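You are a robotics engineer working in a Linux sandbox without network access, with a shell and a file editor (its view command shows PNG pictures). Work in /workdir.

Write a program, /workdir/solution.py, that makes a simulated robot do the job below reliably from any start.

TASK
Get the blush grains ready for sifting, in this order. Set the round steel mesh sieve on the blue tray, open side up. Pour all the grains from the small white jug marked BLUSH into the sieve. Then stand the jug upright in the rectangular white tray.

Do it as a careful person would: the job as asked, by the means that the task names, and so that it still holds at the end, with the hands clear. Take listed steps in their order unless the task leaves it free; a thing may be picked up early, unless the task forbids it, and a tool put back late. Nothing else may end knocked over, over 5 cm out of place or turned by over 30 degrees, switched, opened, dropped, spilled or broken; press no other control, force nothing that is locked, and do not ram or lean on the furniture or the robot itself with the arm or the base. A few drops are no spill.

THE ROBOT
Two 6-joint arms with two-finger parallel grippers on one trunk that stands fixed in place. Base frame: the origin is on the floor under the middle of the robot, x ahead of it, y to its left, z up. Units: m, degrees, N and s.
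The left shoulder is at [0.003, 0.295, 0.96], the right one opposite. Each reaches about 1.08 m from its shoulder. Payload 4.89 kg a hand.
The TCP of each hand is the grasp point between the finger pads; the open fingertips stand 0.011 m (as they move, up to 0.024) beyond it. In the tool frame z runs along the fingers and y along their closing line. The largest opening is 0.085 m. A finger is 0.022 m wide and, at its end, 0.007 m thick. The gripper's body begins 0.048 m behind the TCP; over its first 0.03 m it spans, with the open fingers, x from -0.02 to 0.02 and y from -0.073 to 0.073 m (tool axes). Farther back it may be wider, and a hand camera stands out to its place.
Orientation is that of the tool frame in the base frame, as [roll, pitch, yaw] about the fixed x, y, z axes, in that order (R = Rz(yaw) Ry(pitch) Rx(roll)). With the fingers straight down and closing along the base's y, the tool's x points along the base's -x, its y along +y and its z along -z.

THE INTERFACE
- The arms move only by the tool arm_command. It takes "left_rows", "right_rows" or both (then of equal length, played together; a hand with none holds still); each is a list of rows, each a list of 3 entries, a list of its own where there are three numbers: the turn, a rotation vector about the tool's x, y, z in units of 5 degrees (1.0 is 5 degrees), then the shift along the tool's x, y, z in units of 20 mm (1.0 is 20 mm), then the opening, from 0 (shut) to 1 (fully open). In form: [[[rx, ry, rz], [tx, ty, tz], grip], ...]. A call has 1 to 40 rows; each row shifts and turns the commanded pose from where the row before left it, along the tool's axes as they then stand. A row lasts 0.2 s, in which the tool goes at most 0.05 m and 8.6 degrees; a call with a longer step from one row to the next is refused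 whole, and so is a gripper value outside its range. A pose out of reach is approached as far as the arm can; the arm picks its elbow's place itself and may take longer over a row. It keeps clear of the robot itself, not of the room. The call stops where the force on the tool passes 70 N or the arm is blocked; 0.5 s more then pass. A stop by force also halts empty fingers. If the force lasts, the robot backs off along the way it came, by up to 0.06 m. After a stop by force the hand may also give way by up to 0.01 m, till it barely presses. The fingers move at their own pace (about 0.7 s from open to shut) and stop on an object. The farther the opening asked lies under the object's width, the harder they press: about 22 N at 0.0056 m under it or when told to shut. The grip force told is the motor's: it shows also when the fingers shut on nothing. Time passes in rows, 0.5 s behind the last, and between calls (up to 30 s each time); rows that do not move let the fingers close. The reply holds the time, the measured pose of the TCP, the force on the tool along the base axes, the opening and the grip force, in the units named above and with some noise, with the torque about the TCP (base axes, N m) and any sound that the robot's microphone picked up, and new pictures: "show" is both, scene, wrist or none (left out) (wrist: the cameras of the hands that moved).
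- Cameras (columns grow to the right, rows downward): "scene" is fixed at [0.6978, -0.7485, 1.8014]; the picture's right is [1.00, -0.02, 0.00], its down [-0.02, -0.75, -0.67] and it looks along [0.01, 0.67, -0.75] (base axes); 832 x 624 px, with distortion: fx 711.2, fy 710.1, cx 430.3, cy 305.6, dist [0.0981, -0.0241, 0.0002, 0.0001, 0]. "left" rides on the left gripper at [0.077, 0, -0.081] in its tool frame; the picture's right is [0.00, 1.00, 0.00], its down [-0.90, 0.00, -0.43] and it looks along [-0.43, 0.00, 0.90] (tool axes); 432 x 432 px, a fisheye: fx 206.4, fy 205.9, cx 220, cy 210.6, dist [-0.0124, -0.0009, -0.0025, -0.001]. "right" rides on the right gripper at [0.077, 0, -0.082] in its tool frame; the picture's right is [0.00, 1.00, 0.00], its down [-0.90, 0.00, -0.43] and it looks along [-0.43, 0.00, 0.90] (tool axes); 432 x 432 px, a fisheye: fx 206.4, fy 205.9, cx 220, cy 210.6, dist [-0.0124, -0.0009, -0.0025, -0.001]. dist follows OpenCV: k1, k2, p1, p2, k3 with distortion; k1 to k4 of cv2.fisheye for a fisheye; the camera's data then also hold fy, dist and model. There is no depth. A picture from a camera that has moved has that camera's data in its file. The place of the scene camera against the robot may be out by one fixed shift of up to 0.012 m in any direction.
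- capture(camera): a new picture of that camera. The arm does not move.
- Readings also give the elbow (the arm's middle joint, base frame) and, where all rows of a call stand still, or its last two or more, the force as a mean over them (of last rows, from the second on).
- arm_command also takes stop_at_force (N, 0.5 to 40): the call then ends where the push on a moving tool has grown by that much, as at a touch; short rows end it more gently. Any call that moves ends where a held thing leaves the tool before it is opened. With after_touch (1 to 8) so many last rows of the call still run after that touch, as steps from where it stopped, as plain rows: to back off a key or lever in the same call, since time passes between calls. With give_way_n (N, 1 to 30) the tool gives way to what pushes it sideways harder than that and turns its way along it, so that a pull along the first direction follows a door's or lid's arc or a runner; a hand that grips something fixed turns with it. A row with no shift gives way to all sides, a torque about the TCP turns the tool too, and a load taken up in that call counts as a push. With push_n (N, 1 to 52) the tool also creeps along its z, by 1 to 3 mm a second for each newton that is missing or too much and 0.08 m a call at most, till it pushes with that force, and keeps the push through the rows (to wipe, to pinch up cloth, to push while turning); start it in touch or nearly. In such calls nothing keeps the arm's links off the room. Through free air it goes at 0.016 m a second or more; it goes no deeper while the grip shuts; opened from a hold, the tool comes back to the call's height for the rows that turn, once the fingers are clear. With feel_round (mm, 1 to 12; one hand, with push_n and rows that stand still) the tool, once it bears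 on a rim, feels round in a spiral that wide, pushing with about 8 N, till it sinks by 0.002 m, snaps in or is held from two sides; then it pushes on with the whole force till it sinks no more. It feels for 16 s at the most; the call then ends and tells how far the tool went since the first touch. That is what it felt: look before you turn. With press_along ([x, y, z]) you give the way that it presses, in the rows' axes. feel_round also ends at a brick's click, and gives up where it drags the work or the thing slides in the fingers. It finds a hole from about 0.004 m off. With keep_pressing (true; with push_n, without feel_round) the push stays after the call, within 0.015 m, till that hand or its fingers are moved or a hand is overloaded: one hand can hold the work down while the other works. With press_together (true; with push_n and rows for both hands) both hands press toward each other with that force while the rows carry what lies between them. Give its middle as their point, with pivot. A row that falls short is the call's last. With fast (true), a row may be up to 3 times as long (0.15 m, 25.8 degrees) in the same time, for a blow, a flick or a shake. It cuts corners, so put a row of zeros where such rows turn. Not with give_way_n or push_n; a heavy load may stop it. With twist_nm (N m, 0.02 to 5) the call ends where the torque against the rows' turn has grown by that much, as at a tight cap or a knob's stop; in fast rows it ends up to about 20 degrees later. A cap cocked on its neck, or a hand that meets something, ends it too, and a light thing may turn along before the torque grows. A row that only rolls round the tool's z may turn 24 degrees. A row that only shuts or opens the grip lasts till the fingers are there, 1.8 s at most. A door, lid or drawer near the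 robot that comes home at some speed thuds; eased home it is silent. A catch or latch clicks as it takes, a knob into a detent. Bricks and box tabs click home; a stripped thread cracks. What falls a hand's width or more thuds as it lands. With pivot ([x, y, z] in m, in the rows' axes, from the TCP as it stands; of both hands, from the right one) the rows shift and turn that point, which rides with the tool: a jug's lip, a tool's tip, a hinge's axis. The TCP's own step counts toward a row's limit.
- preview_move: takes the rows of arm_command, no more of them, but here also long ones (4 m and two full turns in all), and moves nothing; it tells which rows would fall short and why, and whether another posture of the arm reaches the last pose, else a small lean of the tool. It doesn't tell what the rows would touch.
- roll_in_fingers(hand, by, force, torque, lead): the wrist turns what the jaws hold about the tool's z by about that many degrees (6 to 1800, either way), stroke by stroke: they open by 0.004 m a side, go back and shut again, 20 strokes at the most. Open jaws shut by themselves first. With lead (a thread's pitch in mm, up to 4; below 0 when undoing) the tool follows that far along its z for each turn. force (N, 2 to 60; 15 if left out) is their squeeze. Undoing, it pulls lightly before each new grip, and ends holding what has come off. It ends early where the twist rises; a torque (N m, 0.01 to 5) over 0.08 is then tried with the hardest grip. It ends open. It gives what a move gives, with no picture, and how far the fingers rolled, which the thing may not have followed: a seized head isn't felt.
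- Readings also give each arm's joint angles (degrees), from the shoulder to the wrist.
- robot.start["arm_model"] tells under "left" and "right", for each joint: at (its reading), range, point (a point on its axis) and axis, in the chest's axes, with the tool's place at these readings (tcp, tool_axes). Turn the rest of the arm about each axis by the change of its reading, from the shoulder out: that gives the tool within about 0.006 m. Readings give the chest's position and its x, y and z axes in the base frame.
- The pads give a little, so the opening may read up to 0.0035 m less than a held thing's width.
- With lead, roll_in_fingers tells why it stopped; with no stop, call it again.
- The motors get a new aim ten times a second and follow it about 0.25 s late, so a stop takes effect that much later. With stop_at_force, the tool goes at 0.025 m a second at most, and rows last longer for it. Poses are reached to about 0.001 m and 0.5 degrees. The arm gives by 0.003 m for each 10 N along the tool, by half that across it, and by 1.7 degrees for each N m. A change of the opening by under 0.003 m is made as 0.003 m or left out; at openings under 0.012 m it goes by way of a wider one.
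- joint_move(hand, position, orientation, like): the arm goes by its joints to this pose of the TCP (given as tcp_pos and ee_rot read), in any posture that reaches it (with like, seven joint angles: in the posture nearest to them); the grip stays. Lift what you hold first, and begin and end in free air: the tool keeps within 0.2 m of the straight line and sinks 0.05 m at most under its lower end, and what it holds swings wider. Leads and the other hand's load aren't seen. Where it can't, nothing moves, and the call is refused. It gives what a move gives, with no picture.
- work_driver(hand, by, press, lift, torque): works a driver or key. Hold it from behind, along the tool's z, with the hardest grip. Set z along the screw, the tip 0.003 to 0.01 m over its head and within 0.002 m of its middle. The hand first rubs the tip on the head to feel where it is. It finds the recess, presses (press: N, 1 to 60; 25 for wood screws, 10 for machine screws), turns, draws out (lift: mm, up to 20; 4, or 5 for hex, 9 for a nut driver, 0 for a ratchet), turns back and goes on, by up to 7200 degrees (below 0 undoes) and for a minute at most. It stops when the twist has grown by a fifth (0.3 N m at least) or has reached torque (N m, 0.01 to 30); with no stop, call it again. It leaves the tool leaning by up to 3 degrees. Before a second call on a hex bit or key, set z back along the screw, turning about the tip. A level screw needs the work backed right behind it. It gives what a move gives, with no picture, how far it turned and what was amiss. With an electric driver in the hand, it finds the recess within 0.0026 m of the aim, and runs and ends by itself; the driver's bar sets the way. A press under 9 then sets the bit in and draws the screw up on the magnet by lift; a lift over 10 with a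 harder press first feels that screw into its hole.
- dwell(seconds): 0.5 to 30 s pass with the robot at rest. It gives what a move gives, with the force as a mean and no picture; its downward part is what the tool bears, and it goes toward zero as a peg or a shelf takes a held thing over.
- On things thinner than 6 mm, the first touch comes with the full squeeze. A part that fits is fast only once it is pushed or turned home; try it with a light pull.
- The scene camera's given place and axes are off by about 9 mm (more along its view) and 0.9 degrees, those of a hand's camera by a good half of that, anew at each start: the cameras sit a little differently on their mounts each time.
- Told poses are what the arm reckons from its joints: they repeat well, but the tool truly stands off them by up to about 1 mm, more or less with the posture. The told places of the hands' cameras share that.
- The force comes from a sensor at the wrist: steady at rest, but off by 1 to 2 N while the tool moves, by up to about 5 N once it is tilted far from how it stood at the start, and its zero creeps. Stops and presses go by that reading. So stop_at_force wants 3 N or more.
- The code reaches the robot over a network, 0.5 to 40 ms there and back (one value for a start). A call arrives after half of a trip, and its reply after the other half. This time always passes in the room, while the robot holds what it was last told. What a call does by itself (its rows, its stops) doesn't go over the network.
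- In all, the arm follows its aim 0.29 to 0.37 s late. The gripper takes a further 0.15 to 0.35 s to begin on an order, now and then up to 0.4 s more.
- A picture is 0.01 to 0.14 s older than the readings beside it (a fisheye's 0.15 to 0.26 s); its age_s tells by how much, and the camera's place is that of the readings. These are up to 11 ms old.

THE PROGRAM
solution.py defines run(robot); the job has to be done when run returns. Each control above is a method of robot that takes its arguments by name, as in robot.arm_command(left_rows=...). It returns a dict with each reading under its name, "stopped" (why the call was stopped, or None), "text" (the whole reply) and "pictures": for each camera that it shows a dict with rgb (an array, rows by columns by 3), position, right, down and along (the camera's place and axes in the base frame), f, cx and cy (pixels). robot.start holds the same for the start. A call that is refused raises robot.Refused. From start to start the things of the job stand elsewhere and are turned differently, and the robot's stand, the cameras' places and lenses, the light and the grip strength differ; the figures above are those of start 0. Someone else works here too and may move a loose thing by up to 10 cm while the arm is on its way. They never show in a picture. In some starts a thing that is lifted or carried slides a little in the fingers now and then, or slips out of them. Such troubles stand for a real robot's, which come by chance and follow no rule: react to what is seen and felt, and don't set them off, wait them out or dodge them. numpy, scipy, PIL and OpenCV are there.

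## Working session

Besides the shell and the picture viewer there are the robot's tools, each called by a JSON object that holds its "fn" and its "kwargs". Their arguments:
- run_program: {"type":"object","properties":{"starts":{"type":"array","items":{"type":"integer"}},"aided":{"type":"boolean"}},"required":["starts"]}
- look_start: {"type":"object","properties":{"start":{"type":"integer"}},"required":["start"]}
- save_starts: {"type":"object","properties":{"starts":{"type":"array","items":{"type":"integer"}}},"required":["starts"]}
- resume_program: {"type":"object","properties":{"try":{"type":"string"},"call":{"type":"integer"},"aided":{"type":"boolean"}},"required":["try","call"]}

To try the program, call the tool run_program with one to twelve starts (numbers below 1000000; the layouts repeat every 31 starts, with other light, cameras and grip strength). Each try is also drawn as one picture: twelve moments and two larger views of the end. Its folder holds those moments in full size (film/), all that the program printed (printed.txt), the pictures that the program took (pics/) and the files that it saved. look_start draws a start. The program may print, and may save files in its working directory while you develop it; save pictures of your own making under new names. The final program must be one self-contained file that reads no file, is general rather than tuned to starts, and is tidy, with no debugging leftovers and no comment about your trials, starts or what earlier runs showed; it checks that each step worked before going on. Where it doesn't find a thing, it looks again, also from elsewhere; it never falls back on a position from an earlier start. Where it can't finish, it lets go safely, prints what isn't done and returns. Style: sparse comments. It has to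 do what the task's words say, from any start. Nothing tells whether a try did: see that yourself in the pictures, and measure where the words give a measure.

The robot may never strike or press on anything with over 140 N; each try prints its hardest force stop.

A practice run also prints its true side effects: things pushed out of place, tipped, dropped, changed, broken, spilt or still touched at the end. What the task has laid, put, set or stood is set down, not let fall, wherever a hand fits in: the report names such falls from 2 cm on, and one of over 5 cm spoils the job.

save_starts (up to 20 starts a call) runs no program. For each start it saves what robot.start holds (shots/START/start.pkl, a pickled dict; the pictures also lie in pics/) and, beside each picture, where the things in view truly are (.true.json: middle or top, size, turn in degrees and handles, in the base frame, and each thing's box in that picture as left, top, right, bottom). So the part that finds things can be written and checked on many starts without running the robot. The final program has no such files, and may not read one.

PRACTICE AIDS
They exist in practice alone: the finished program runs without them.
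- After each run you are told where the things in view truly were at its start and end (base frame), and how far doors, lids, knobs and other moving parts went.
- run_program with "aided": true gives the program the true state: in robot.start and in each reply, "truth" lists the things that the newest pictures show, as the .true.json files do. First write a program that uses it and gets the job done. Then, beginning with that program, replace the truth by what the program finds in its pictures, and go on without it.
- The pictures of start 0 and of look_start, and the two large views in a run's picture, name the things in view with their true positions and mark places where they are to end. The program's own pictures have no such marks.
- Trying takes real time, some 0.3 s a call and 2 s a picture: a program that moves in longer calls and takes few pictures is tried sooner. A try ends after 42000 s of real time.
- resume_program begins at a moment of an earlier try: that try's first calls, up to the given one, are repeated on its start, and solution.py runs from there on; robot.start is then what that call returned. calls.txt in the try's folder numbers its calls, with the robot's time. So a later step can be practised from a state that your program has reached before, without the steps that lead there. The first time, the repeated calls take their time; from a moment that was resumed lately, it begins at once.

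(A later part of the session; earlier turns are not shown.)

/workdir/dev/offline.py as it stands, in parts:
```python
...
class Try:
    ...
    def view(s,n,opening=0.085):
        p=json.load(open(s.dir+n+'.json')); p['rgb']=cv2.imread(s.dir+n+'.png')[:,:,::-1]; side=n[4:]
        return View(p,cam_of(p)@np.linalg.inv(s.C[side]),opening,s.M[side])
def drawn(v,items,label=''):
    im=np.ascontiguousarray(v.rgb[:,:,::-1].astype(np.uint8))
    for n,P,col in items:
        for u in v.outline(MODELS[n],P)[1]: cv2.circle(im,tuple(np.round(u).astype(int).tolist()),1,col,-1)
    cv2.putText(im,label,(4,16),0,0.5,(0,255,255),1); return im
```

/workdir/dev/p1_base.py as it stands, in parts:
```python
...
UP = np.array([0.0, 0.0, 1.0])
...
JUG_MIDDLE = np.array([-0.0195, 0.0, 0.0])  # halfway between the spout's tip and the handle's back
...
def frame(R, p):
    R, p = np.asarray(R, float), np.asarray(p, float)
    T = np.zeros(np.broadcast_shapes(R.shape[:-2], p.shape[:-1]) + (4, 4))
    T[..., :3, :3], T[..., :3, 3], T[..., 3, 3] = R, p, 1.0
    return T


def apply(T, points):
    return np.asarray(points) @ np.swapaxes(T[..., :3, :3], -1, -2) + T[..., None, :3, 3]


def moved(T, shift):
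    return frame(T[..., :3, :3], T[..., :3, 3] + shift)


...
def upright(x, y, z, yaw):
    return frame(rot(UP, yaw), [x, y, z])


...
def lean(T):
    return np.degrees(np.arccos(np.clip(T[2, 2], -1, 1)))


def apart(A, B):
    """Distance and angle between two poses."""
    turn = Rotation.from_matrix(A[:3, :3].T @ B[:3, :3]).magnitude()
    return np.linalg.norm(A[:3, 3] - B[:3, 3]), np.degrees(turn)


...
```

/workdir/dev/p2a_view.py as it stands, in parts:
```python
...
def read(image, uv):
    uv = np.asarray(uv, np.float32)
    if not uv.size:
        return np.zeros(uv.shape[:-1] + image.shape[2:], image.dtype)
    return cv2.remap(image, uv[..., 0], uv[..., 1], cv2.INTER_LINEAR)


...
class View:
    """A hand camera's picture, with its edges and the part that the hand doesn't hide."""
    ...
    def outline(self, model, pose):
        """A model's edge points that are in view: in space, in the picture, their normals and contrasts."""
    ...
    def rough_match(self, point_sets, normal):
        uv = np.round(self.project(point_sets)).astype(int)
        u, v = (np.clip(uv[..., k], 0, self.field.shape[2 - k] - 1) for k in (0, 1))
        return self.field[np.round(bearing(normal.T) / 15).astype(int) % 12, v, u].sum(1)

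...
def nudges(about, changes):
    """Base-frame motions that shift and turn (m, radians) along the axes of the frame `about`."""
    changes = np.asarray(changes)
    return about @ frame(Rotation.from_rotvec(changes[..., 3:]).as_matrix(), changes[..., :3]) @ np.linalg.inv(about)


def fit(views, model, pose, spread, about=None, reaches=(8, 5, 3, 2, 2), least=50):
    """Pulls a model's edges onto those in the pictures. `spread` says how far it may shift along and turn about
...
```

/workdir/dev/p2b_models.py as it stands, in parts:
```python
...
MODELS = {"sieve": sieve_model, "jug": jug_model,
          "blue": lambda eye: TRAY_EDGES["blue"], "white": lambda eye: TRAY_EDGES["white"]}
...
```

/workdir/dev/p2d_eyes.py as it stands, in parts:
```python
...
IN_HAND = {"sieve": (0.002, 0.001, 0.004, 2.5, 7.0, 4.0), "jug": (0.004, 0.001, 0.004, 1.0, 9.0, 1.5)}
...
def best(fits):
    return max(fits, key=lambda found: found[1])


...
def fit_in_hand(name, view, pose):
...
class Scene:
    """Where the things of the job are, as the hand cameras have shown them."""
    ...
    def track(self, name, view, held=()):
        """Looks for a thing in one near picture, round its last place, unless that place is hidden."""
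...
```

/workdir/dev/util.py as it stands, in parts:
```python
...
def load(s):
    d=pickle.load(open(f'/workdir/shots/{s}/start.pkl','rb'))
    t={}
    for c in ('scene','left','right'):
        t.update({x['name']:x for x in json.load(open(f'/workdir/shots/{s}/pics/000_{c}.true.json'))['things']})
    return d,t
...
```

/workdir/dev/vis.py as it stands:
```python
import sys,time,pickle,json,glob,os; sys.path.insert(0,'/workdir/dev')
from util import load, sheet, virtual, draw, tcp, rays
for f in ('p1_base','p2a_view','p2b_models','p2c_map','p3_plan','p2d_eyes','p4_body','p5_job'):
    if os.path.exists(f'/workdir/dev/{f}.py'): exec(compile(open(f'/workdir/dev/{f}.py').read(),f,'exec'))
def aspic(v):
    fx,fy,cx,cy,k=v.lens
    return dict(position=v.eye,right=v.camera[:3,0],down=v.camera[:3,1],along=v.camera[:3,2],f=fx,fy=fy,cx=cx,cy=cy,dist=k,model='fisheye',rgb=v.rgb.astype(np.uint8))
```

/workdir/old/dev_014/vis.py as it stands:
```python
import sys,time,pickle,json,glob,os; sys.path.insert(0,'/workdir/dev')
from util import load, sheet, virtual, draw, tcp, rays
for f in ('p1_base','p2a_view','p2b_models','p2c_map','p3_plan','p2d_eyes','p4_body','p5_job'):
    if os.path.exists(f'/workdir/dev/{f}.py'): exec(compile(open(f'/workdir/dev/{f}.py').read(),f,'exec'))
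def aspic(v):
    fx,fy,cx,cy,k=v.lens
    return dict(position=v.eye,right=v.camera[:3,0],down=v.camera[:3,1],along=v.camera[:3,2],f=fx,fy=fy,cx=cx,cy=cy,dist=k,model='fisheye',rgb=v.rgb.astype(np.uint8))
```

```bash
cd /workdir; cat dev/p2a_view.py | sed -n 1,200p; cat > tmp/t33.py <<'E'
exec(open('/workdir/dev/offline.py').read())
T=Try('038_start1091')
v=T.view('047_left'); sc=Scene(); sc.things['jug']=upright(0.62,0.115,0.88,109)@frame(np.eye(3),-JUG_MIDDLE); sc.things['sieve']=upright(.77,.04,.93,0); sc.track('jug',v)
v=T.view('053_left',0.059); hold=np.linalg.inv(sc.things['jug'])@v.tool; print(hold.round(3))
out=[]
for n in ('053','055','060','064','113'):
    v=T.view(n+'_left',0.059); P=v.tool@np.linalg.inv(hold)
    for d in (0,0.012,0.024,0.036):
        f,q=fit_in_hand('jug',v,moved(P,-d*UP)); print(n,d,round(q,2),(np.linalg.inv(f)@v.tool)[:3,3].round(4),round(lean(f),1))
E
python3 tmp/t33.py
```

```text
# ---------------------------------------------------------------- pictures

def read(image, uv):
    uv = np.asarray(uv, np.float32)
    if not uv.size:
        return np.zeros(uv.shape[:-1] + image.shape[2:], image.dtype)
    return cv2.remap(image, uv[..., 0], uv[..., 1], cv2.INTER_LINEAR)


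def disc(radius):
    return cv2.getStructuringElement(cv2.MORPH_ELLIPSE, (2 * radius + 1,) * 2)


def edge_quality(gx, gy, nx, ny):
    """How clear an edge with this normal is (0 to 1), its strength, and the rise in brightness across it."""
    across, along = gx * nx + gy * ny, gx * ny - gy * nx
    power = (across ** 2).mean(2)
    strength = np.sqrt(power)
    quality = strength / (strength + 0.015) * (power / (power + (along ** 2).mean(2) + 1e-5)) ** 3
    return quality, strength, across.sum(2)


class View:
    """A hand camera's picture, with its edges and the part that the hand doesn't hide."""

    def __init__(self, picture, tool, opening, mount=np.eye(4)):
        self.lens = [picture[k] for k in ("f", "fy", "cx", "cy", "dist")]
        axes = Rotation.from_matrix(np.array([picture[k] for k in ("right", "down", "along")]).T).as_matrix()
        self.camera = frame(axes, picture["position"]) @ mount
        self.eye, self.tool = self.camera[:3, 3], tool
        self.rgb = np.asarray(picture["rgb"], np.float32)
        tone = cv2.GaussianBlur(np.log(self.rgb + 30), (0, 0), 0.8)
        self.gx, self.gy = (cv2.Sobel(tone, cv2.CV_32F, *d, scale=1 / 8) for d in ((1, 0), (0, 1)))
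        self.lit = np.zeros(tone.shape[:2], np.uint8)
        cv2.circle(self.lit, (round(picture["cx"]), round(picture["cy"])), round(picture["f"] * 1.015), 1, -1)
        self.lit[[0, 1, -2, -1]] = self.lit[:, [0, 1, -2, -1]] = 0
        self.open = self.lit.copy()
        for corners in hand_boxes(opening):
            self.open &= 1 - self.shape(apply(tool, corners), 3)
        turns = heading(np.arange(12) * 15.0)
        self.field = np.array([cv2.dilate(edge_quality(self.gx, self.gy, c, s)[0] * self.open, disc(2))
                               for c, s, _ in turns.astype(np.float32)])

    def project(self, points):
        fx, fy, cx, cy, k = self.lens
        x, y, z = np.moveaxis((points - self.eye) @ self.camera[:3, :3], -1, 0)
        r = np.hypot(x, y) + 1e-12
        a = np.arctan2(r, z)
        a2 = np.minimum(a * a, 2.0)
        s = a * (1 + a2 * (k[0] + a2 * (k[1] + a2 * (k[2] + a2 * k[3])))) / r
        return np.stack([fx * x * s + cx, fy * y * s + cy], -1)

    def shape(self, points, grow=0):
        """Mask of a convex body, given by points on it."""
        points = np.asarray(points)
        pairs = (points[:, None] + points[None]).reshape(-1, 3) / 2 if len(points) < 12 else points
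        hull = cv2.convexHull(np.round(self.project(pairs)).astype(np.int32))
        mask = cv2.fillConvexPoly(np.zeros_like(self.lit), hull, 1)
        return cv2.dilate(mask, disc(grow))

    def behind(self, bodies):
        """The same view without what these bodies hide."""
        view = copy.copy(self)
        for points in bodies:
            view.open = view.open & (1 - self.shape(points, 3))
        return view

    def sees(self, points):
        return read(self.open, self.project(points)[None])[0] > 0

    def outline(self, model, pose):
        """A model's edge points that are in view: in space, in the picture, their normals and contrasts."""
        edges = model(apply(np.linalg.inv(pose), self.eye)[0])
        points = apply(pose, edges[:, :3])
        uv = self.project(points)
        along, out = (self.project(points + 1e-4 * edges[:, k:k + 3] @ pose[:3, :3].T) - uv for k in (3, 6))
        normal = along[:, ::-1] * [1, -1] / (np.linalg.norm(along, axis=1, keepdims=True) + 1e-12)
        normal *= np.where((normal * out).sum(1) < 0, -1, 1)[:, None]
        keep = self.sees(points)
        return points[keep], uv[keep], normal[keep], edges[keep, 9]

    def nearest_edges(self, uv, normal, contrast, reach):
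        """Offset (pixels) to the best edge along each normal, and how good that edge is (0 to 1)."""
        offsets = np.arange(-reach - 0.5, reach + 0.6, 0.5)
        at = uv[:, None] + offsets[:, None] * normal[:, None]
        quality, strength, rise = edge_quality(read(self.gx, at), read(self.gy, at), *normal.T[:, :, None, None])
        quality *= np.where(rise * contrast[:, None] < 0, 0.4, 1.0)
        a, b, c = strength[:, :-2], strength[:, 1:-1], strength[:, 2:]
        place = offsets[1:-1] + 0.25 * (c - a) / np.maximum(2 * b - a - c, 1e-9)
        quality = np.where((b >= a) & (b > c), quality[:, 1:-1], 0) * np.exp(-0.5 * (offsets[1:-1] / reach) ** 2)
        best = np.arange(len(uv)), quality.argmax(1)
        return np.where(quality[best] > 0, place[best], 0), quality[best]

    def match(self, model, pose):
        _, uv, normal, contrast = self.outline(model, pose)
        return self.nearest_edges(uv, normal, contrast, 1.5)[1] if len(uv) else np.zeros(0)

    def rough_match(self, point_sets, normal):
        uv = np.round(self.project(point_sets)).astype(int)
        u, v = (np.clip(uv[..., k], 0, self.field.shape[2 - k] - 1) for k in (0, 1))
        return self.field[np.round(bearing(normal.T) / 15).astype(int) % 12, v, u].sum(1)

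    def colours(self, points):
        uv = self.project(points)[None]
        return read(self.rgb, uv)[0][read(self.open, uv)[0] > 0]

    def grains(self, rim):
        """The share of the area within a rim that is redder than the rest of it."""
        inside = (self.shape(rim) & self.open) > 0
        red, green, _ = cv2.GaussianBlur(self.rgb, (0, 0), 1.0)[inside].T
        redness = (red - green) / (red + green + 20)
        return (redness > np.percentile(redness, 30) + 0.075).mean() if inside.any() else 0.0


def hand_boxes(opening):
    half = opening / 2
    ahead = 0.0135 * np.sqrt(max(1 - (half / 0.0425) ** 2.6, 0))
    boxes = [itertools.product((-0.021, 0.021), (-0.036, 0.036), (-0.085, -0.047))]
    for s in (-1, 1):
        boxes.append(itertools.product((-0.011, 0.011), (s * half, s * (half + 0.012)), (ahead - 0.03, ahead + 0.011)))
        boxes.append([(x, s * y, z) for x in (-0.02, 0.02) for y, z in (
            (half + 0.001, ahead - 0.027), (half + 0.03, ahead - 0.028), (0.5 * half + 0.06, -0.075), (0.006, -0.075))])
    return [np.array(list(box)) for box in boxes]


def nudges(about, changes):
    """Base-frame motions that shift and turn (m, radians) along the axes of the frame `about`."""
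    changes = np.asarray(changes)
    return about @ frame(Rotation.from_rotvec(changes[..., 3:]).as_matrix(), changes[..., :3]) @ np.linalg.inv(about)


def fit(views, model, pose, spread, about=None, reaches=(8, 5, 3, 2, 2), least=50):
    """Pulls a model's edges onto those in the pictures. `spread` says how far it may shift along and turn about
    the axes of `about` (m, degrees). Gives the pose and the mean quality of at `least` so many edge points."""
    about = frame(np.eye(3), pose[:3, 3]) if about is None else about
    axes, scale = about[:3, :3], np.r_[spread[:3], np.radians(spread[3:])]
    start, change = pose, np.zeros(6)
    for reach in reaches:
        pivot = apply(about, change[:3] * scale[:3])
        rows, offsets, weights = [], [], []
        for view in views:
            points, uv, normal, contrast = view.outline(model, pose)
            if len(points) < 8:
                continue
            offset, quality = view.nearest_edges(uv, normal, contrast, reach)
            slope = np.stack([((view.project(points + 1e-4 * e) - uv) * normal).sum(1) / 1e-4 for e in np.eye(3)], 1)
            rows.append(np.c_[slope @ axes, np.cross(points - pivot, slope) @ axes] * scale)
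            offsets.append(offset)
            weights.append(quality ** 2)
        if not rows:
            return pose, 0.0
        A, b, trust = np.vstack(rows), np.concatenate(offsets), np.concatenate(weights) / 2
        step = np.zeros(6)
        for width in (1.0, 0.6, 0.35, 0.25):
            w = trust / (1 + ((b - A @ step) / max(width * reach, 0.6)) ** 2) ** 2
            step = np.linalg.solve((A.T * w) @ A + np.eye(6), (A.T * w) @ b - change)
        change = change + step
        pose = nudges(about, change * scale) @ start
    qualities = np.concatenate([view.match(model, pose) for view in views])
    return pose, qualities.sum() / max(len(qualities), least)


def scan(views, model, shapes, centres, tile):
    """Coarse search: tries each shape (a pose at x = y = 0) all over each tile. The likeliest poses, best first."""
    spots = np.array([[x, y, 0] for x, y in itertools.product((np.arange(13) - 6) * tile / 13, repeat=2)])
    found = []
    for centre in centres:
        middle = centre + shapes[0][:3, 3]
        around = middle + spots * 0.2 / tile
        seen = [view.sees(around).mean() / np.linalg.norm(middle - view.eye) ** 2 for view in views]
        scores = np.zeros((len(shapes), len(spots)))
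        for score, shape in zip(scores, shapes):
            count = 0
            for view in (views[k] for k in np.argsort(seen)[::-1][:2] if seen[k] > 0):
                points, _, normal, _ = (a[::3] for a in view.outline(model, moved(shape, centre)))
                score += view.rough_match(points + spots[:, None], normal)
                count += len(points)
            score /= count + 15
        for k in np.argsort(-scores.max(1))[:1 + len(shapes) // 12]:
            found.append((-scores[k].max(), moved(shapes[k], centre + spots[scores[k].argmax()])))
    return by_cost(found)
[[ 1.     0.002 -0.005  0.   ]
 [ 0.001 -1.    -0.004 -0.   ]
 [-0.005  0.004 -1.     0.049]
 [ 0.     0.     0.     1.   ]]
053 0 0.45 [0.002  0.0002 0.0511] 1.5
053 0.012 0.38 [ 0.0068 -0.0004  0.0583] 3.6
053 0.024 0.28 [0.0001 0.0002 0.0733] 2.7
053 0.036 0.24 [0.0008 0.0002 0.0848] 2.7
055 0 0.31 [-0.007   0.0002  0.0566] 4.2
055 0.012 0.51 [-0.0039 -0.0002  0.0683] 0.6
055 0.024 0.7 [-0.0018  0.0001  0.0734] 0.3
055 0.036 0.69 [-0.0019  0.0004  0.0735] 0.3
060 0 0.26 [-0.0048 -0.0001  0.0563] 8.3
060 0.012 0.6 [-0.0021 -0.      0.0731] 0.4
060 0.024 0.66 [-0.0016  0.0002  0.0734] 0.2
060 0.036 0.66 [-0.0016  0.0003  0.0735] 0.0
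064 0 0.25 [-0.0055 -0.0007  0.0502] 10.2
064 0.012 0.61 [-0.0021 -0.0001  0.0731] 0.8
064 0.024 0.65 [-0.0016  0.0002  0.0734] 0.6
064 0.036 0.64 [-0.0016  0.0003  0.0735] 0.5
113 0 0.27 [-0.0039 -0.0002  0.0562] 8.3
113 0.012 0.58 [-0.0012  0.0003  0.0732] 1.1
113 0.024 0.6 [-0.0007  0.0006  0.0735] 1.2
113 0.036 0.58 [-0.0009  0.0005  0.0735] 1.0
```

```bash
cd /workdir; ls runs/*/log.pkl | sed 's/_start.*//' | uniq -c; cat dev/truthfit.py | head -30; nproc
```

```text
      1 runs/003
      1 runs/005
      3 runs/006
     12 runs/007
      2 runs/008
      2 runs/009
     12 runs/010
      3 runs/011
      6 runs/012
     12 runs/013
      7 runs/014
      8 runs/015
      8 runs/016
      8 runs/017
      4 runs/018
      1 runs/019
      1 runs/020
      1 runs/025
      1 runs/037
exec(open('/workdir/dev/vis.py').read())
TRUE={'sieve':'test sieve','jug':'blush jug','blue':'catch tray','white':'tray'}
def true_pose(t,n):
    x=t.get(TRUE[n])
    if x is None or x['tilt']>0: return None
    T=upright(*x['centre'][:2],x['centre'][2]-x['size'][2]/2,x['yaw'])
    return moved(T,0.0195*T[:3,0]) if n=='jug' else T
def mkview(l,mount=np.eye(4)):
    return View(l['pic'],tcp(l['state'],l['side']),l['state'][l['side']+'_opening'],mount)
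def fit_mount(items,reaches=(12,8,5,3,2,2,2)):
    """items: (view, model, pose). common mount"""
    base={id(v):v.camera.copy() for v,_,_ in items}
    scale=np.r_[[.006]*3,[np.radians(.5)]*3]; ch=np.zeros(6); M=np.eye(4)
    for reach in reaches:
        A,b,tr=[],[],[]
        for v,m,p in items:
            v.camera=base[id(v)]@M; v.eye=v.camera[:3,3]
            pts,uv,n,c=v.outline(m,p)
            if len(pts)<8: continue
            r=reach*min(1.5,max(0.5,0.2/np.linalg.norm(pts.mean(0)-v.eye))) if reach>3 else reach
            o,q=v.nearest_edges(uv,n,c,r)
            sl=np.stack([((v.project(pts+1e-4*e)-uv)*n).sum(1)/1e-4 for e in np.eye(3)],1)
            R=base[id(v)][:3,:3]
            A.append(-np.c_[sl@R,np.cross(pts-v.eye,sl)@R]*scale); b.append(o); tr.append(q**2/2)
        A,b,tr=np.vstack(A),np.concatenate(b),np.concatenate(tr); st=np.zeros(6)
        for w_ in (1,.6,.35,.25):
            w=tr/(1+((b-A@st)/max(w_*reach,.8))**2)**2
            st=np.linalg.solve((A.T*w)@A+np.eye(6),(A.T*w)@b-ch)
        ch+=st; M=frame(Rotation.from_rotvec(ch[3:]*scale[3:]).as_matrix(),ch[:3]*scale[:3])
    for v,m,p in items: v.camera=base[id(v)]@M; v.eye=v.camera[:3,3]
2
```

```bash
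cd /workdir; cat > tmp/t34.py <<'E'
exec(open('/workdir/dev/offline.py').read())
TRUE={'sieve':'test sieve','jug':'blush jug'}
def tcp(s,side): return frame(Rotation.from_euler('xyz',s[side+'_ee_rot'],degrees=True).as_matrix(),s[side+'_tcp_pos'])
def wide(name, view, pose):
    model, spread = MODELS[name], IN_HAND[name]
    scale = np.r_[spread[:3], np.radians(spread[3:])]
    slides = nudges(view.tool, np.random.default_rng(0).normal(size=(4000, 6)) * scale)
    points, _, normal, _ = (a[::2] for a in view.outline(model, pose))
    starts=[pose]
    for drop in (0,0.012,0.024):
        s=moved(slides,-drop*UP)
        starts+=list(s[np.argsort(-view.rough_match(apply(s, points), normal))[:6]]@pose)
    return best(fit([view], model, start, spread, view.tool, (5, 3, 2, 2)) for start in starts)
out=[];n=0
for r in sorted(glob.glob('runs/01[3-9]*/log.pkl')+glob.glob('runs/0[23]*/log.pkl')):
    log=pickle.load(open(r,'rb'))
    for i,l in enumerate(log):
        if not l.get('grasp') or l.get('hold') is None: continue
        side=l['side']; name=l['grasp'][0]; op=l['state'][side+'_opening']
        if op<0.0012: continue
        v=View(l['pic'],tcp(l['state'],side),op,l['mount']); P=v.tool@np.linalg.inv(l['hold'])
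        a,qa=fit_in_hand(name,v,P); b,qb=wide(name,v,P); n+=1
        d=apart(a,b)
        if d[0]>0.003 or d[1]>3:
            t=l['truth'].get(TRUE[name]); e=''
            if t: e=[((apply(x,{"sieve":[0,0,.025],"jug":[-.0195,0,.04]}[name])[0]-t['centre'])*1000).round(0).tolist() for x in (a,b)]
            print(r[5:-8],i,name,op,round(qa,2),round(qb,2),np.round(d,3),e,flush=True)
            out.append(drawn(v,[(name,a,(0,0,255)),(name,b,(0,255,0))],f'{r[5:-8]} {i} {qa:.2f} {qb:.2f}'))
print(n,len(out))
out=out[:16]; out+=[out[0]*0]*(-len(out)%4)
cv2.imwrite('tmp/a.png',np.vstack([np.hstack(out[i:i+4]) for i in range(0,len(out),4)]))
E
time python3 tmp/t34.py
```

```text
013_start66 7 sieve 0.0026 0.45 0.45 [0.005 3.57 ] [[3.0, 2.0, -0.0], [4.0, 5.0, -4.0]]
013_start71 13 jug 0.012 0.66 0.84 [0.005 4.367] [[-0.0, -1.0, 0.0], [1.0, -1.0, -2.0]]
013_start75 21 jug 0.0115 0.8 0.82 [0.004 2.513] [[0.0, -1.0, 1.0], [1.0, -3.0, -1.0]]
013_start80 20 jug 0.0116 0.21 0.26 [ 0.029 15.206] [[-9.0, 0.0, 9.0], [-4.0, -1.0, -9.0]]
013_start80 21 jug 0.0116 0.43 0.43 [ 0.019 11.658] [[1.0, -2.0, 1.0], [-9.0, 3.0, -7.0]]
013_start81 13 sieve 0.0036 0.64 0.65 [3.00e-03 3.18e+00] [[-1.0, -0.0, -0.0], [-1.0, -4.0, 0.0]]
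013_start81 16 jug 0.0115 0.69 0.7 [0.003 2.083] [[-1.0, -1.0, -0.0], [-1.0, -3.0, -2.0]]
014_start82 30 jug 0.0597 0.35 0.42 [0.01  5.606] [[-0.0, 1.0, -6.0], [1.0, -2.0, -19.0]]
014_start82 31 jug 0.0597 0.38 0.45 [0.013 9.27 ] [[-0.0, -1.0, -4.0], [2.0, -1.0, -20.0]]
014_start83 12 jug 0.0115 0.77 0.78 [0.004 2.217] [[0.0, 1.0, -0.0], [2.0, 3.0, -2.0]]
014_start84 21 jug 0.012 0.4 0.52 [0.009 6.087] [[5.0, -2.0, 3.0], [0.0, -1.0, -2.0]]
014_start85 12 jug 0.0115 0.56 0.59 [0.01  5.536] [[-1.0, 0.0, 0.0], [-6.0, -2.0, -6.0]]
014_start85 13 jug 0.0115 0.64 0.71 [0.005 2.71 ] [[-0.0, 0.0, 1.0], [-3.0, -0.0, -1.0]]
014_start85 16 jug 0.0112 0.25 0.41 [0.023 2.763] [[-2.0, -0.0, 29.0], [0.0, -1.0, 6.0]]
014_start85 17 jug 0.0112 0.2 0.83 [0.03  3.158] [[4.0, -2.0, 33.0], [0.0, 0.0, 2.0]]
014_start85 18 jug 0.0112 0.22 0.8 [0.036 8.213] [[3.0, -1.0, 34.0], [0.0, 1.0, 2.0]]
014_start85 19 jug 0.0112 0.17 0.82 [0.033 2.912] [[4.0, -4.0, 35.0], [1.0, 0.0, 2.0]]
014_start85 20 jug 0.0112 0.17 0.78 [0.032 3.521] [[3.0, -4.0, 34.0], [-0.0, 0.0, 2.0]]
014_start85 21 jug 0.0112 0.17 0.79 [0.034 4.37 ] [[4.0, -4.0, 35.0], [2.0, 0.0, 0.0]]
014_start85 22 jug 0.0112 0.17 0.79 [0.03  3.933] [[3.0, -4.0, 33.0], [-0.0, 1.0, 2.0]]
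014_start85 23 jug 0.0112 0.18 0.8 [0.033 4.284] [[-2.0, 0.0, 32.0], [2.0, 0.0, 1.0]]
014_start85 24 jug 0.0112 0.19 0.81 [0.03  6.471] [[2.0, -4.0, 33.0], [1.0, 0.0, 1.0]]
014_start86 9 sieve 0.0028 0.6 0.69 [0.004 3.026] [[1.0, -2.0, 9.0], [0.0, -0.0, 6.0]]
014_start86 10 sieve 0.0028 0.59 0.66 [0.007 4.669] [[1.0, -1.0, 7.0], [1.0, 1.0, 0.0]]
014_start86 11 sieve 0.0028 0.62 0.74 [0.004 2.639] [[-1.0, -0.0, 7.0], [-1.0, -0.0, 3.0]]
014_start86 15 jug 0.0116 0.62 0.64 [0.007 4.415] [[1.0, 1.0, -1.0], [2.0, 5.0, -4.0]]
014_start89 7 sieve 0.0028 0.43 0.47 [0.003 1.419] [[4.0, -0.0, -1.0], [4.0, -2.0, -3.0]]
015_start90 23 jug 0.0564 0.47 0.47 [0.003 2.608] [[5.0, -1.0, -0.0], [6.0, -2.0, -2.0]]
015_start92 22 jug 0.0567 0.45 0.46 [0.004 2.181] [[-1.0, 0.0, -1.0], [-2.0, -0.0, -3.0]]
015_start92 26 jug 0.0567 0.58 0.59 [0.004 3.846] [[-0.0, -0.0, 1.0], [1.0, 1.0, 0.0]]
015_start92 28 jug 0.0567 0.47 0.54 [0.011 8.522] [[0.0, -0.0, 0.0], [-0.0, 4.0, -1.0]]
015_start93 29 jug 0.0117 0.72 0.73 [0.005 3.034] [[-1.0, -1.0, -2.0], [-1.0, 0.0, -6.0]]
015_start94 31 jug 0.0456 0.15 0.25 [ 0.031 13.832] [[10.0, -3.0, 31.0], [5.0, 1.0, 10.0]]
015_start95 14 jug 0.0593 0.31 0.36 [0.013 6.551] [[-1.0, -1.0, -8.0], [-3.0, -0.0, -23.0]]
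015_start95 28 jug 0.0566 0.54 0.54 [0.006 4.407] [[-2.0, 2.0, 2.0], [-2.0, 2.0, -1.0]]
015_start95 29 jug 0.0566 0.57 0.63 [0.008 6.542] [[0.0, -1.0, -0.0], [2.0, 2.0, -1.0]]
015_start96 37 jug 0.056 0.57 0.59 [ 0.016 13.349] [[1.0, -1.0, 2.0], [2.0, -2.0, -5.0]]
015_start97 23 jug 0.056 0.53 0.53 [0.005 1.501] [[2.0, 2.0, 2.0], [1.0, 4.0, -4.0]]
015_start99 13 jug 0.0588 0.44 0.46 [0.024 7.545] [[-1.0, 2.0, 1.0], [3.0, -10.0, -25.0]]
015_start99 14 jug 0.0588 0.32 0.33 [0.007 3.967] [[-1.0, 1.0, -4.0], [-3.0, 3.0, -11.0]]
015_start99 27 jug 0.0567 0.53 0.55 [0.009 1.957] [[-2.0, 0.0, 1.0], [1.0, -0.0, -7.0]]
015_start99 28 jug 0.0567 0.55 0.56 [0.006 1.822] [[-0.0, 2.0, 0.0], [-1.0, 0.0, -4.0]]
015_start99 31 jug 0.0563 0.54 0.55 [0.004 3.466] [[1.0, 1.0, 1.0], [-0.0, -0.0, 0.0]]
016_start104 9 sieve 0.004 0.48 0.5 [0.003 1.63 ] [[2.0, 0.0, -1.0], [4.0, 1.0, -3.0]]
016_start104 10 sieve 0.004 0.57 0.59 [2.000e-03 3.376e+00] [[-0.0, 0.0, 1.0], [0.0, -2.0, 0.0]]
016_start104 26 jug 0.0116 0.77 0.78 [0.005 3.123] [[-0.0, -1.0, -1.0], [1.0, -0.0, -5.0]]
016_start106 10 sieve 0.0032 0.6 0.77 [6.000e-03 6.133e+00] [[2.0, -0.0, 7.0], [0.0, 0.0, 1.0]]
016_start106 13 sieve 0.0044 0.27 0.62 [0.014 9.537] [[4.0, -1.0, 13.0], [1.0, 0.0, 1.0]]
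016_start106 14 sieve 0.0044 0.29 0.64 [0.014 9.346] [[4.0, -0.0, 15.0], [1.0, 1.0, 2.0]]
016_start106 15 sieve 0.0044 0.5 0.65 [0.007 2.931] [[2.0, -1.0, 7.0], [2.0, 1.0, 1.0]]
016_start106 16 sieve 0.0041 0.66 0.67 [0.007 3.221] [[-0.0, -1.0, 6.0], [1.0, 1.0, 0.0]]
016_start106 17 sieve 0.0053 0.33 0.67 [0.011 6.675] [[-0.0, -2.0, 13.0], [-2.0, -1.0, 3.0]]
016_start108 21 jug 0.0568 0.38 0.51 [0.01  9.923] [[0.0, 1.0, 1.0], [-3.0, 5.0, -2.0]]
016_start109 30 jug 0.0116 0.67 0.71 [0.004 2.664] [[1.0, -1.0, -1.0], [3.0, 0.0, -2.0]]
016_start110 40 jug 0.0561 0.23 0.24 [0.004 0.917] [[-30.0, 19.0, -29.0], [-29.0, 15.0, -29.0]]
016_start110 52 jug 0.0588 0.34 0.36 [0.017 4.841] [[-2.0, -1.0, -7.0], [-10.0, 3.0, -25.0]]
016_start111 21 jug 0.0116 0.57 0.61 [0.007 3.865] [[-1.0, -2.0, -0.0], [-4.0, -3.0, -4.0]]
016_start111 24 jug 0.0116 0.72 0.75 [0.005 3.357] [[-1.0, -1.0, -0.0], [-1.0, -2.0, -3.0]]
017_start110 29 jug 0.0588 0.1 0.12 [ 0.041 27.61 ] [[0.0, 8.0, 15.0], [-3.0, 6.0, -8.0]]
017_start110 34 jug 0.0588 0.41 0.45 [0.019 6.483] [[-0.0, 1.0, -6.0], [-4.0, 9.0, -27.0]]
017_start110 35 jug 0.0588 0.35 0.38 [0.007 2.351] [[-2.0, 4.0, -12.0], [-4.0, 6.0, -19.0]]
017_start110 36 jug 0.0588 0.32 0.33 [0.006 1.941] [[-7.0, 3.0, -18.0], [-11.0, 4.0, -25.0]]
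017_start115 9 sieve 0.0049 0.63 0.69 [0.003 1.542] [[-1.0, -3.0, 4.0], [-0.0, -1.0, 2.0]]
017_start117 12 jug 0.0117 0.69 0.71 [0.006 3.5  ] [[1.0, 0.0, -1.0], [1.0, 3.0, -3.0]]
017_start117 50 jug 0.0564 0.32 0.33 [3.000e-03 3.343e+00] [[-3.0, -1.0, -5.0], [-4.0, -2.0, -4.0]]
017_start117 51 jug 0.0564 0.56 0.58 [4.000e-03 4.103e+00] [[-0.0, 1.0, 0.0], [-1.0, -1.0, -0.0]]
017_start117 52 jug 0.0564 0.51 0.55 [0.008 7.158] [[2.0, -0.0, -1.0], [3.0, 3.0, -1.0]]
018_start113 9 sieve 0.0048 0.58 0.63 [0.003 1.871] [[1.0, -1.0, 5.0], [1.0, -0.0, 2.0]]
018_start113 21 jug 0.0115 0.75 0.76 [0.004 2.609] [[1.0, 1.0, 0.0], [1.0, 3.0, -1.0]]
018_start113 22 jug 0.0115 0.63 0.72 [0.004 2.604] [[0.0, 0.0, 1.0], [1.0, 3.0, -1.0]]
018_start115 21 jug 0.0118 0.75 0.78 [0.003 1.747] [[0.0, 0.0, -0.0], [1.0, 2.0, -2.0]]
018_start115 22 jug 0.0118 0.76 0.78 [0.004 2.458] [[0.0, -0.0, 0.0], [2.0, 2.0, -2.0]]
019_start108 9 jug 0.0116 0.73 0.74 [0.004 2.73 ] [[-0.0, -3.0, 0.0], [2.0, -4.0, -1.0]]
025_start1012 0 sieve 0.0051 0.26 0.28 [0.013 6.609] [[9.0, 10.0, 29.0], [13.0, 8.0, 17.0]]
025_start1012 1 sieve 0.0051 0.24 0.27 [0.013 6.105] [[8.0, 11.0, 35.0], [11.0, 9.0, 22.0]]
025_start1012 14 jug 0.0593 0.34 0.38 [0.01  3.911] [[-0.0, 0.0, -2.0], [-4.0, -3.0, -12.0]]
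025_start1012 15 jug 0.0593 0.34 0.36 [0.009 3.694] [[-2.0, -1.0, -7.0], [-6.0, -4.0, -17.0]]
025_start1012 16 jug 0.0593 0.31 0.33 [0.006 2.212] [[-6.0, 2.0, -13.0], [-9.0, 3.0, -20.0]]
025_start1012 20 jug 0.0116 0.68 0.7 [0.005 2.874] [[1.0, 0.0, -0.0], [4.0, -0.0, -2.0]]
037_start1066 0 sieve 0.0032 0.62 0.68 [0.006 2.804] 
556 80
real	2m15.541s
user	2m14.731s
sys	0m0.832s
```

```bash
cd /workdir; cat runs/0[23]*/printed.txt runs/01[4-9]*/printed.txt | sed 's/Done\./\nDone\n/g' | sed 's/row [0-9]*/row N/' | cut -c1-110 | sort | uniq -c | sort -rn | head -30; grep -l "slid far" runs/*/printed.txt; grep -n "in hand\|TROUBLE\|pour\|set_down\|lowered" runs/014_start85/trace.txt | cut -c1-170 | head -40
```

```text
    288 
    141 Done
     29 Trouble: neither hand can move the jug
     29 Trouble: dropped for a test
     18 Trouble: the left arm stopped in row N (left hand): the held thing left the tool; the commanded pose is now th
     17 Trouble: the right arm stopped in row N (right hand): the held thing left the tool; the commanded pose is now 
     16 Trouble: the jug isn't seen
      5 Trouble: the sieve has slid far in the fingers
      5 Trouble: the fingers met something on their way to the jug
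      4 ValueError: all the input arrays must have same number of dimensions, but the array at index 0 has 3 dimension
      4 Trouble: the fingers missed the sieve
      4 Trouble: no way is free to set the jug down
      4 Not done: the jug isn't poured out; no grains were seen in the sieve; the jug doesn't stand in the white tray
      4 CRASH in vstack
      4     return _nx.concatenate(arrs, 0, dtype=dtype, casting=casting)
      4            ~~~~~~~~~~~~~~~^^^^^^^^^^^^^^^^^^^^^^^^^^^^^^^^^^^^^^^
      2 Trouble: the jug doesn't get to the sieve
      2 Trouble: the jug can't be taken as it is
      2 Trouble: OpenCV(4.12.0) /io/opencv/modules/imgproc/src/imgwarp.cpp:1703: error: (-215:Assertion failed) !_map1
      2 Not done: no grains were seen in the sieve; the jug doesn't stand in the white tray
      1 Trouble: the left arm finds no free way
      1 Trouble: the left arm fell short by 0.020 m and 0 degrees
      1 Trouble: the jug has slid far in the fingers
      1 Trouble: the jug doesn't come to rest in its place
      1 Trouble: the fingers met something on their way to the sieve
      1 Trouble: the blue tray isn't seen
runs/025_start1012/printed.txt
runs/026_start1026/printed.txt
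runs/027_start1041/printed.txt
runs/032_start1066/printed.txt
runs/037_start1066/printed.txt
runs/039_start1104/printed.txt
9:[64]   #7 in hand sieve q 0.47 moved [0.007, 4.581] at [0.813, -0.356, 0.88] lean 2 | err [-0.0, 4.0, 0.0] yaw 0 truelean 0
10:[66]   #8 in hand sieve q 0.61 moved [0.001, 1.054] at [0.813, -0.355, 0.959] lean 2 | err [-1.0, 3.0, 0.0] yaw 0 truelean 1
11:[66] set_down right  open 0.0056
12:[70]   #9 in hand sieve q 0.53 moved [0.001, 0.566] at [0.636, -0.083, 0.954] lean 0 | err [-2.0, 4.0, -0.0] yaw 0 truelean 1
15:[74]   lowered True [-1.0, -0.0, 2.0] F [0.5, -0.5, -2.0]
20:[95]   #12 in hand jug q 0.56 moved [0.005, 2.594] at [0.635, 0.274, 0.881] lean 2 | err [-1.0, 0.0, 0.0] yaw -0 truelean 2
21:[98]   #13 in hand jug q 0.64 moved [0.001, 0.299] at [0.637, 0.273, 1.009] lean 2 | err [-0.0, 0.0, 1.0] yaw -0 truelean 2
22:[98] pour left  open 0.0115
23:[105]   #14 in hand jug q 0.77 moved [0.001, 0.229] at [0.74, -0.078, 1.03] lean 60 | err [-0.0, 1.0, 1.0] yaw 1 truelean 60
25:[121]   #15 in hand jug q 0.76 moved [0.0, 0.451] at [0.738, -0.079, 1.034] lean 60 | err [1.0, 1.0, 0.0] yaw -0 truelean 60
27:[121] set_down left  open 0.0115
29:[136] TROUBLE dropped for a test
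31:[136]   #16 in hand jug q 0.25 moved [0.009, 3.134] at [0.984, 0.055, 0.914] lean 3 | err [-2.0, -0.0, 29.0] yaw -2 truelean 0 BAD
32:[136] set_down left  open 0.0112
33:[140]   #17 in hand jug q 0.20 moved [0.006, 2.873] at [0.811, 0.152, 0.956] lean 3 | err [4.0, -2.0, 33.0] yaw -2 truelean 1 BAD
35:[145]   #18 in hand jug q 0.22 moved [0.004, 9.357] at [0.818, 0.155, 0.961] lean 9 | err [3.0, -1.0, 34.0] yaw -3 truelean 1 BAD
36:[145]   lowered False [0.0, 1.0, 79.0] F [0.2, 1.8, 0.7]
37:[163]   #19 in hand jug q 0.17 moved [0.003, 2.029] at [0.787, 0.153, 0.918] lean 2 | err [4.0, -4.0, 35.0] yaw -2 truelean 0 BAD
39:[166]   #20 in hand jug q 0.17 moved [0.003, 2.199] at [0.787, 0.152, 0.918] lean 2 | err [3.0, -4.0, 34.0] yaw -2 truelean 1 BAD
40:[166]   lowered False [-0.0, -1.0, 40.0] F [-1.6, 0.8, 0.6]
41:[168]   #21 in hand jug q 0.17 moved [0.003, 1.707] at [0.787, 0.153, 0.919] lean 2 | err [4.0, -4.0, 35.0] yaw -2 truelean 0 BAD
43:[170]   #22 in hand jug q 0.17 moved [0.003, 2.155] at [0.787, 0.152, 0.917] lean 3 | err [3.0, -4.0, 33.0] yaw -2 truelean 1 BAD
44:[170]   lowered False [0.0, -1.0, 39.0] F [-1.0, 1.0, 1.2]
45:[172]   #23 in hand jug q 0.18 moved [0.003, 7.12] at [0.789, 0.154, 0.92] lean 7 | err [-2.0, 0.0, 32.0] yaw -0 truelean 2 BAD
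47:[175]   #24 in hand jug q 0.19 moved [0.003, 1.85] at [0.787, 0.153, 0.919] lean 2 | err [2.0, -4.0, 33.0] yaw -2 truelean 3 BAD
48:[175]   lowered False [0.0, 0.0, 41.0] F [-1.1, 0.7, 1.4]
49:[175] TROUBLE the jug doesn't come to rest in its place
60:[242]   #32 in hand jug q 0.81 moved [0.003, 1.059] at [0.79, 0.148, 0.882] lean 1 | err [1.0, 1.0, 1.0] yaw -0 truelean 0
61:[245]   #33 in hand jug q 0.64 moved [0.001, 0.348] at [0.789, 0.148, 1.006] lean 1 | err [1.0, 0.0, 1.0] yaw -0 truelean 0
62:[245] set_down left  open 0.0115
63:[264]   #34 in hand jug q 0.49 moved [0.002, 0.892] at [0.935, 0.075, 0.961] lean 0 | err [1.0, 1.0, 3.0] yaw -0 truelean 1
66:[270]   lowered True [-0.0, 0.0, 3.0] F [-1.5, 1.9, 2.3]
```

```bash
cd /workdir; grep -l scenes.pkl tmp/*.py; python3 - <<'E'
import pickle,sys
sys.path.insert(0,'.')
from solution import *
s=pickle.load(open('tmp/scenes.pkl','rb')); print(len(s),list(s)[:50]); print(type(next(iter(s.values()))))
E
for f in $(grep -l scenes.pkl tmp/*.py); do echo "## $f"; cat $f; done
```

```text
tmp/mk_scenes.py
tmp/t19.py
26 [15, 17, 29, 5, 6, 7, 62, 65, 66, 70, 71, 73, 74, 75, 76, 78, 80, 81, 82, 83, 84, 85, 86, 87, 88, 89]
<class 'tuple'>
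## tmp/mk_scenes.py
exec(open('/workdir/dev/logs.py').read())
out={}
for r in sorted(glob.glob('/workdir/runs/01[2-4]_start*')):
    log=getlog(r.split('/')[-1]); views=[view_of(l) for l in log[:6]]
    things=dict(log[6]['things']); m=BenchMap(views,things)
    out[int(r.split('start')[1])]=(things,m.__dict__)
pickle.dump(out,open('/workdir/tmp/scenes.pkl','wb')); print(len(out))
## tmp/t19.py
exec(open('/workdir/dev/offline.py').read())
S=pickle.load(open('/workdir/tmp/scenes.pkl','rb'))
d=pickle.load(open('/workdir/shots/1039/start.pkl','rb'))
L=Planner(Kinematics(d,'left'))
for s,(th,md) in sorted(S.items(),key=lambda kv:kv[0]%31):
    m=BenchMap.__new__(BenchMap); m.__dict__.update(md); th=dict(th)
    th['sieve']=upright(*th['blue'][:2,3],RIM_HEIGHT,0); jug=th.pop('jug'); room=Room(th,m)
    tilts=L.handle_tilts(room,True); h=L.handle_grip(jug,room,tilts)
    if h is None: print(s%31,s,'no handle grip'); continue
    hold=shut_hold(HANDLE,h); G=jug@h; t0=time.time(); p=L.lift(HANDLE,G,hold,room); dt=time.time()-t0
    msg=f"{s%31:2d} jug {jug[:2,3].round(2)} yaw {bearing(jug[:3,0]):4.0f} tcp {G[0,3]:.2f} shift {(p[-1][:2,3]-G[:2,3]).round(2)} gap {L.gaps(p[1:],room,HANDLE.widest,carried('jug',hold)).min():.3f} {dt:.2f}s"
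    for top in (moved(G,HANDLE.lift*UP),p[-1]):
        r=L.pour(top,hold,room)
        if r is None: msg+=' | NOPOUR'; continue
        path,ang,tip=r; J=path@np.linalg.inv(hold)
        msg+=f" | first {ang[0]:.0f} az {wrap(bearing((tip[-1]@np.linalg.inv(hold))[:3,1])-90):4.0f} minx {path[:,0,3].min():.2f}"
    print(msg,flush=True)
```

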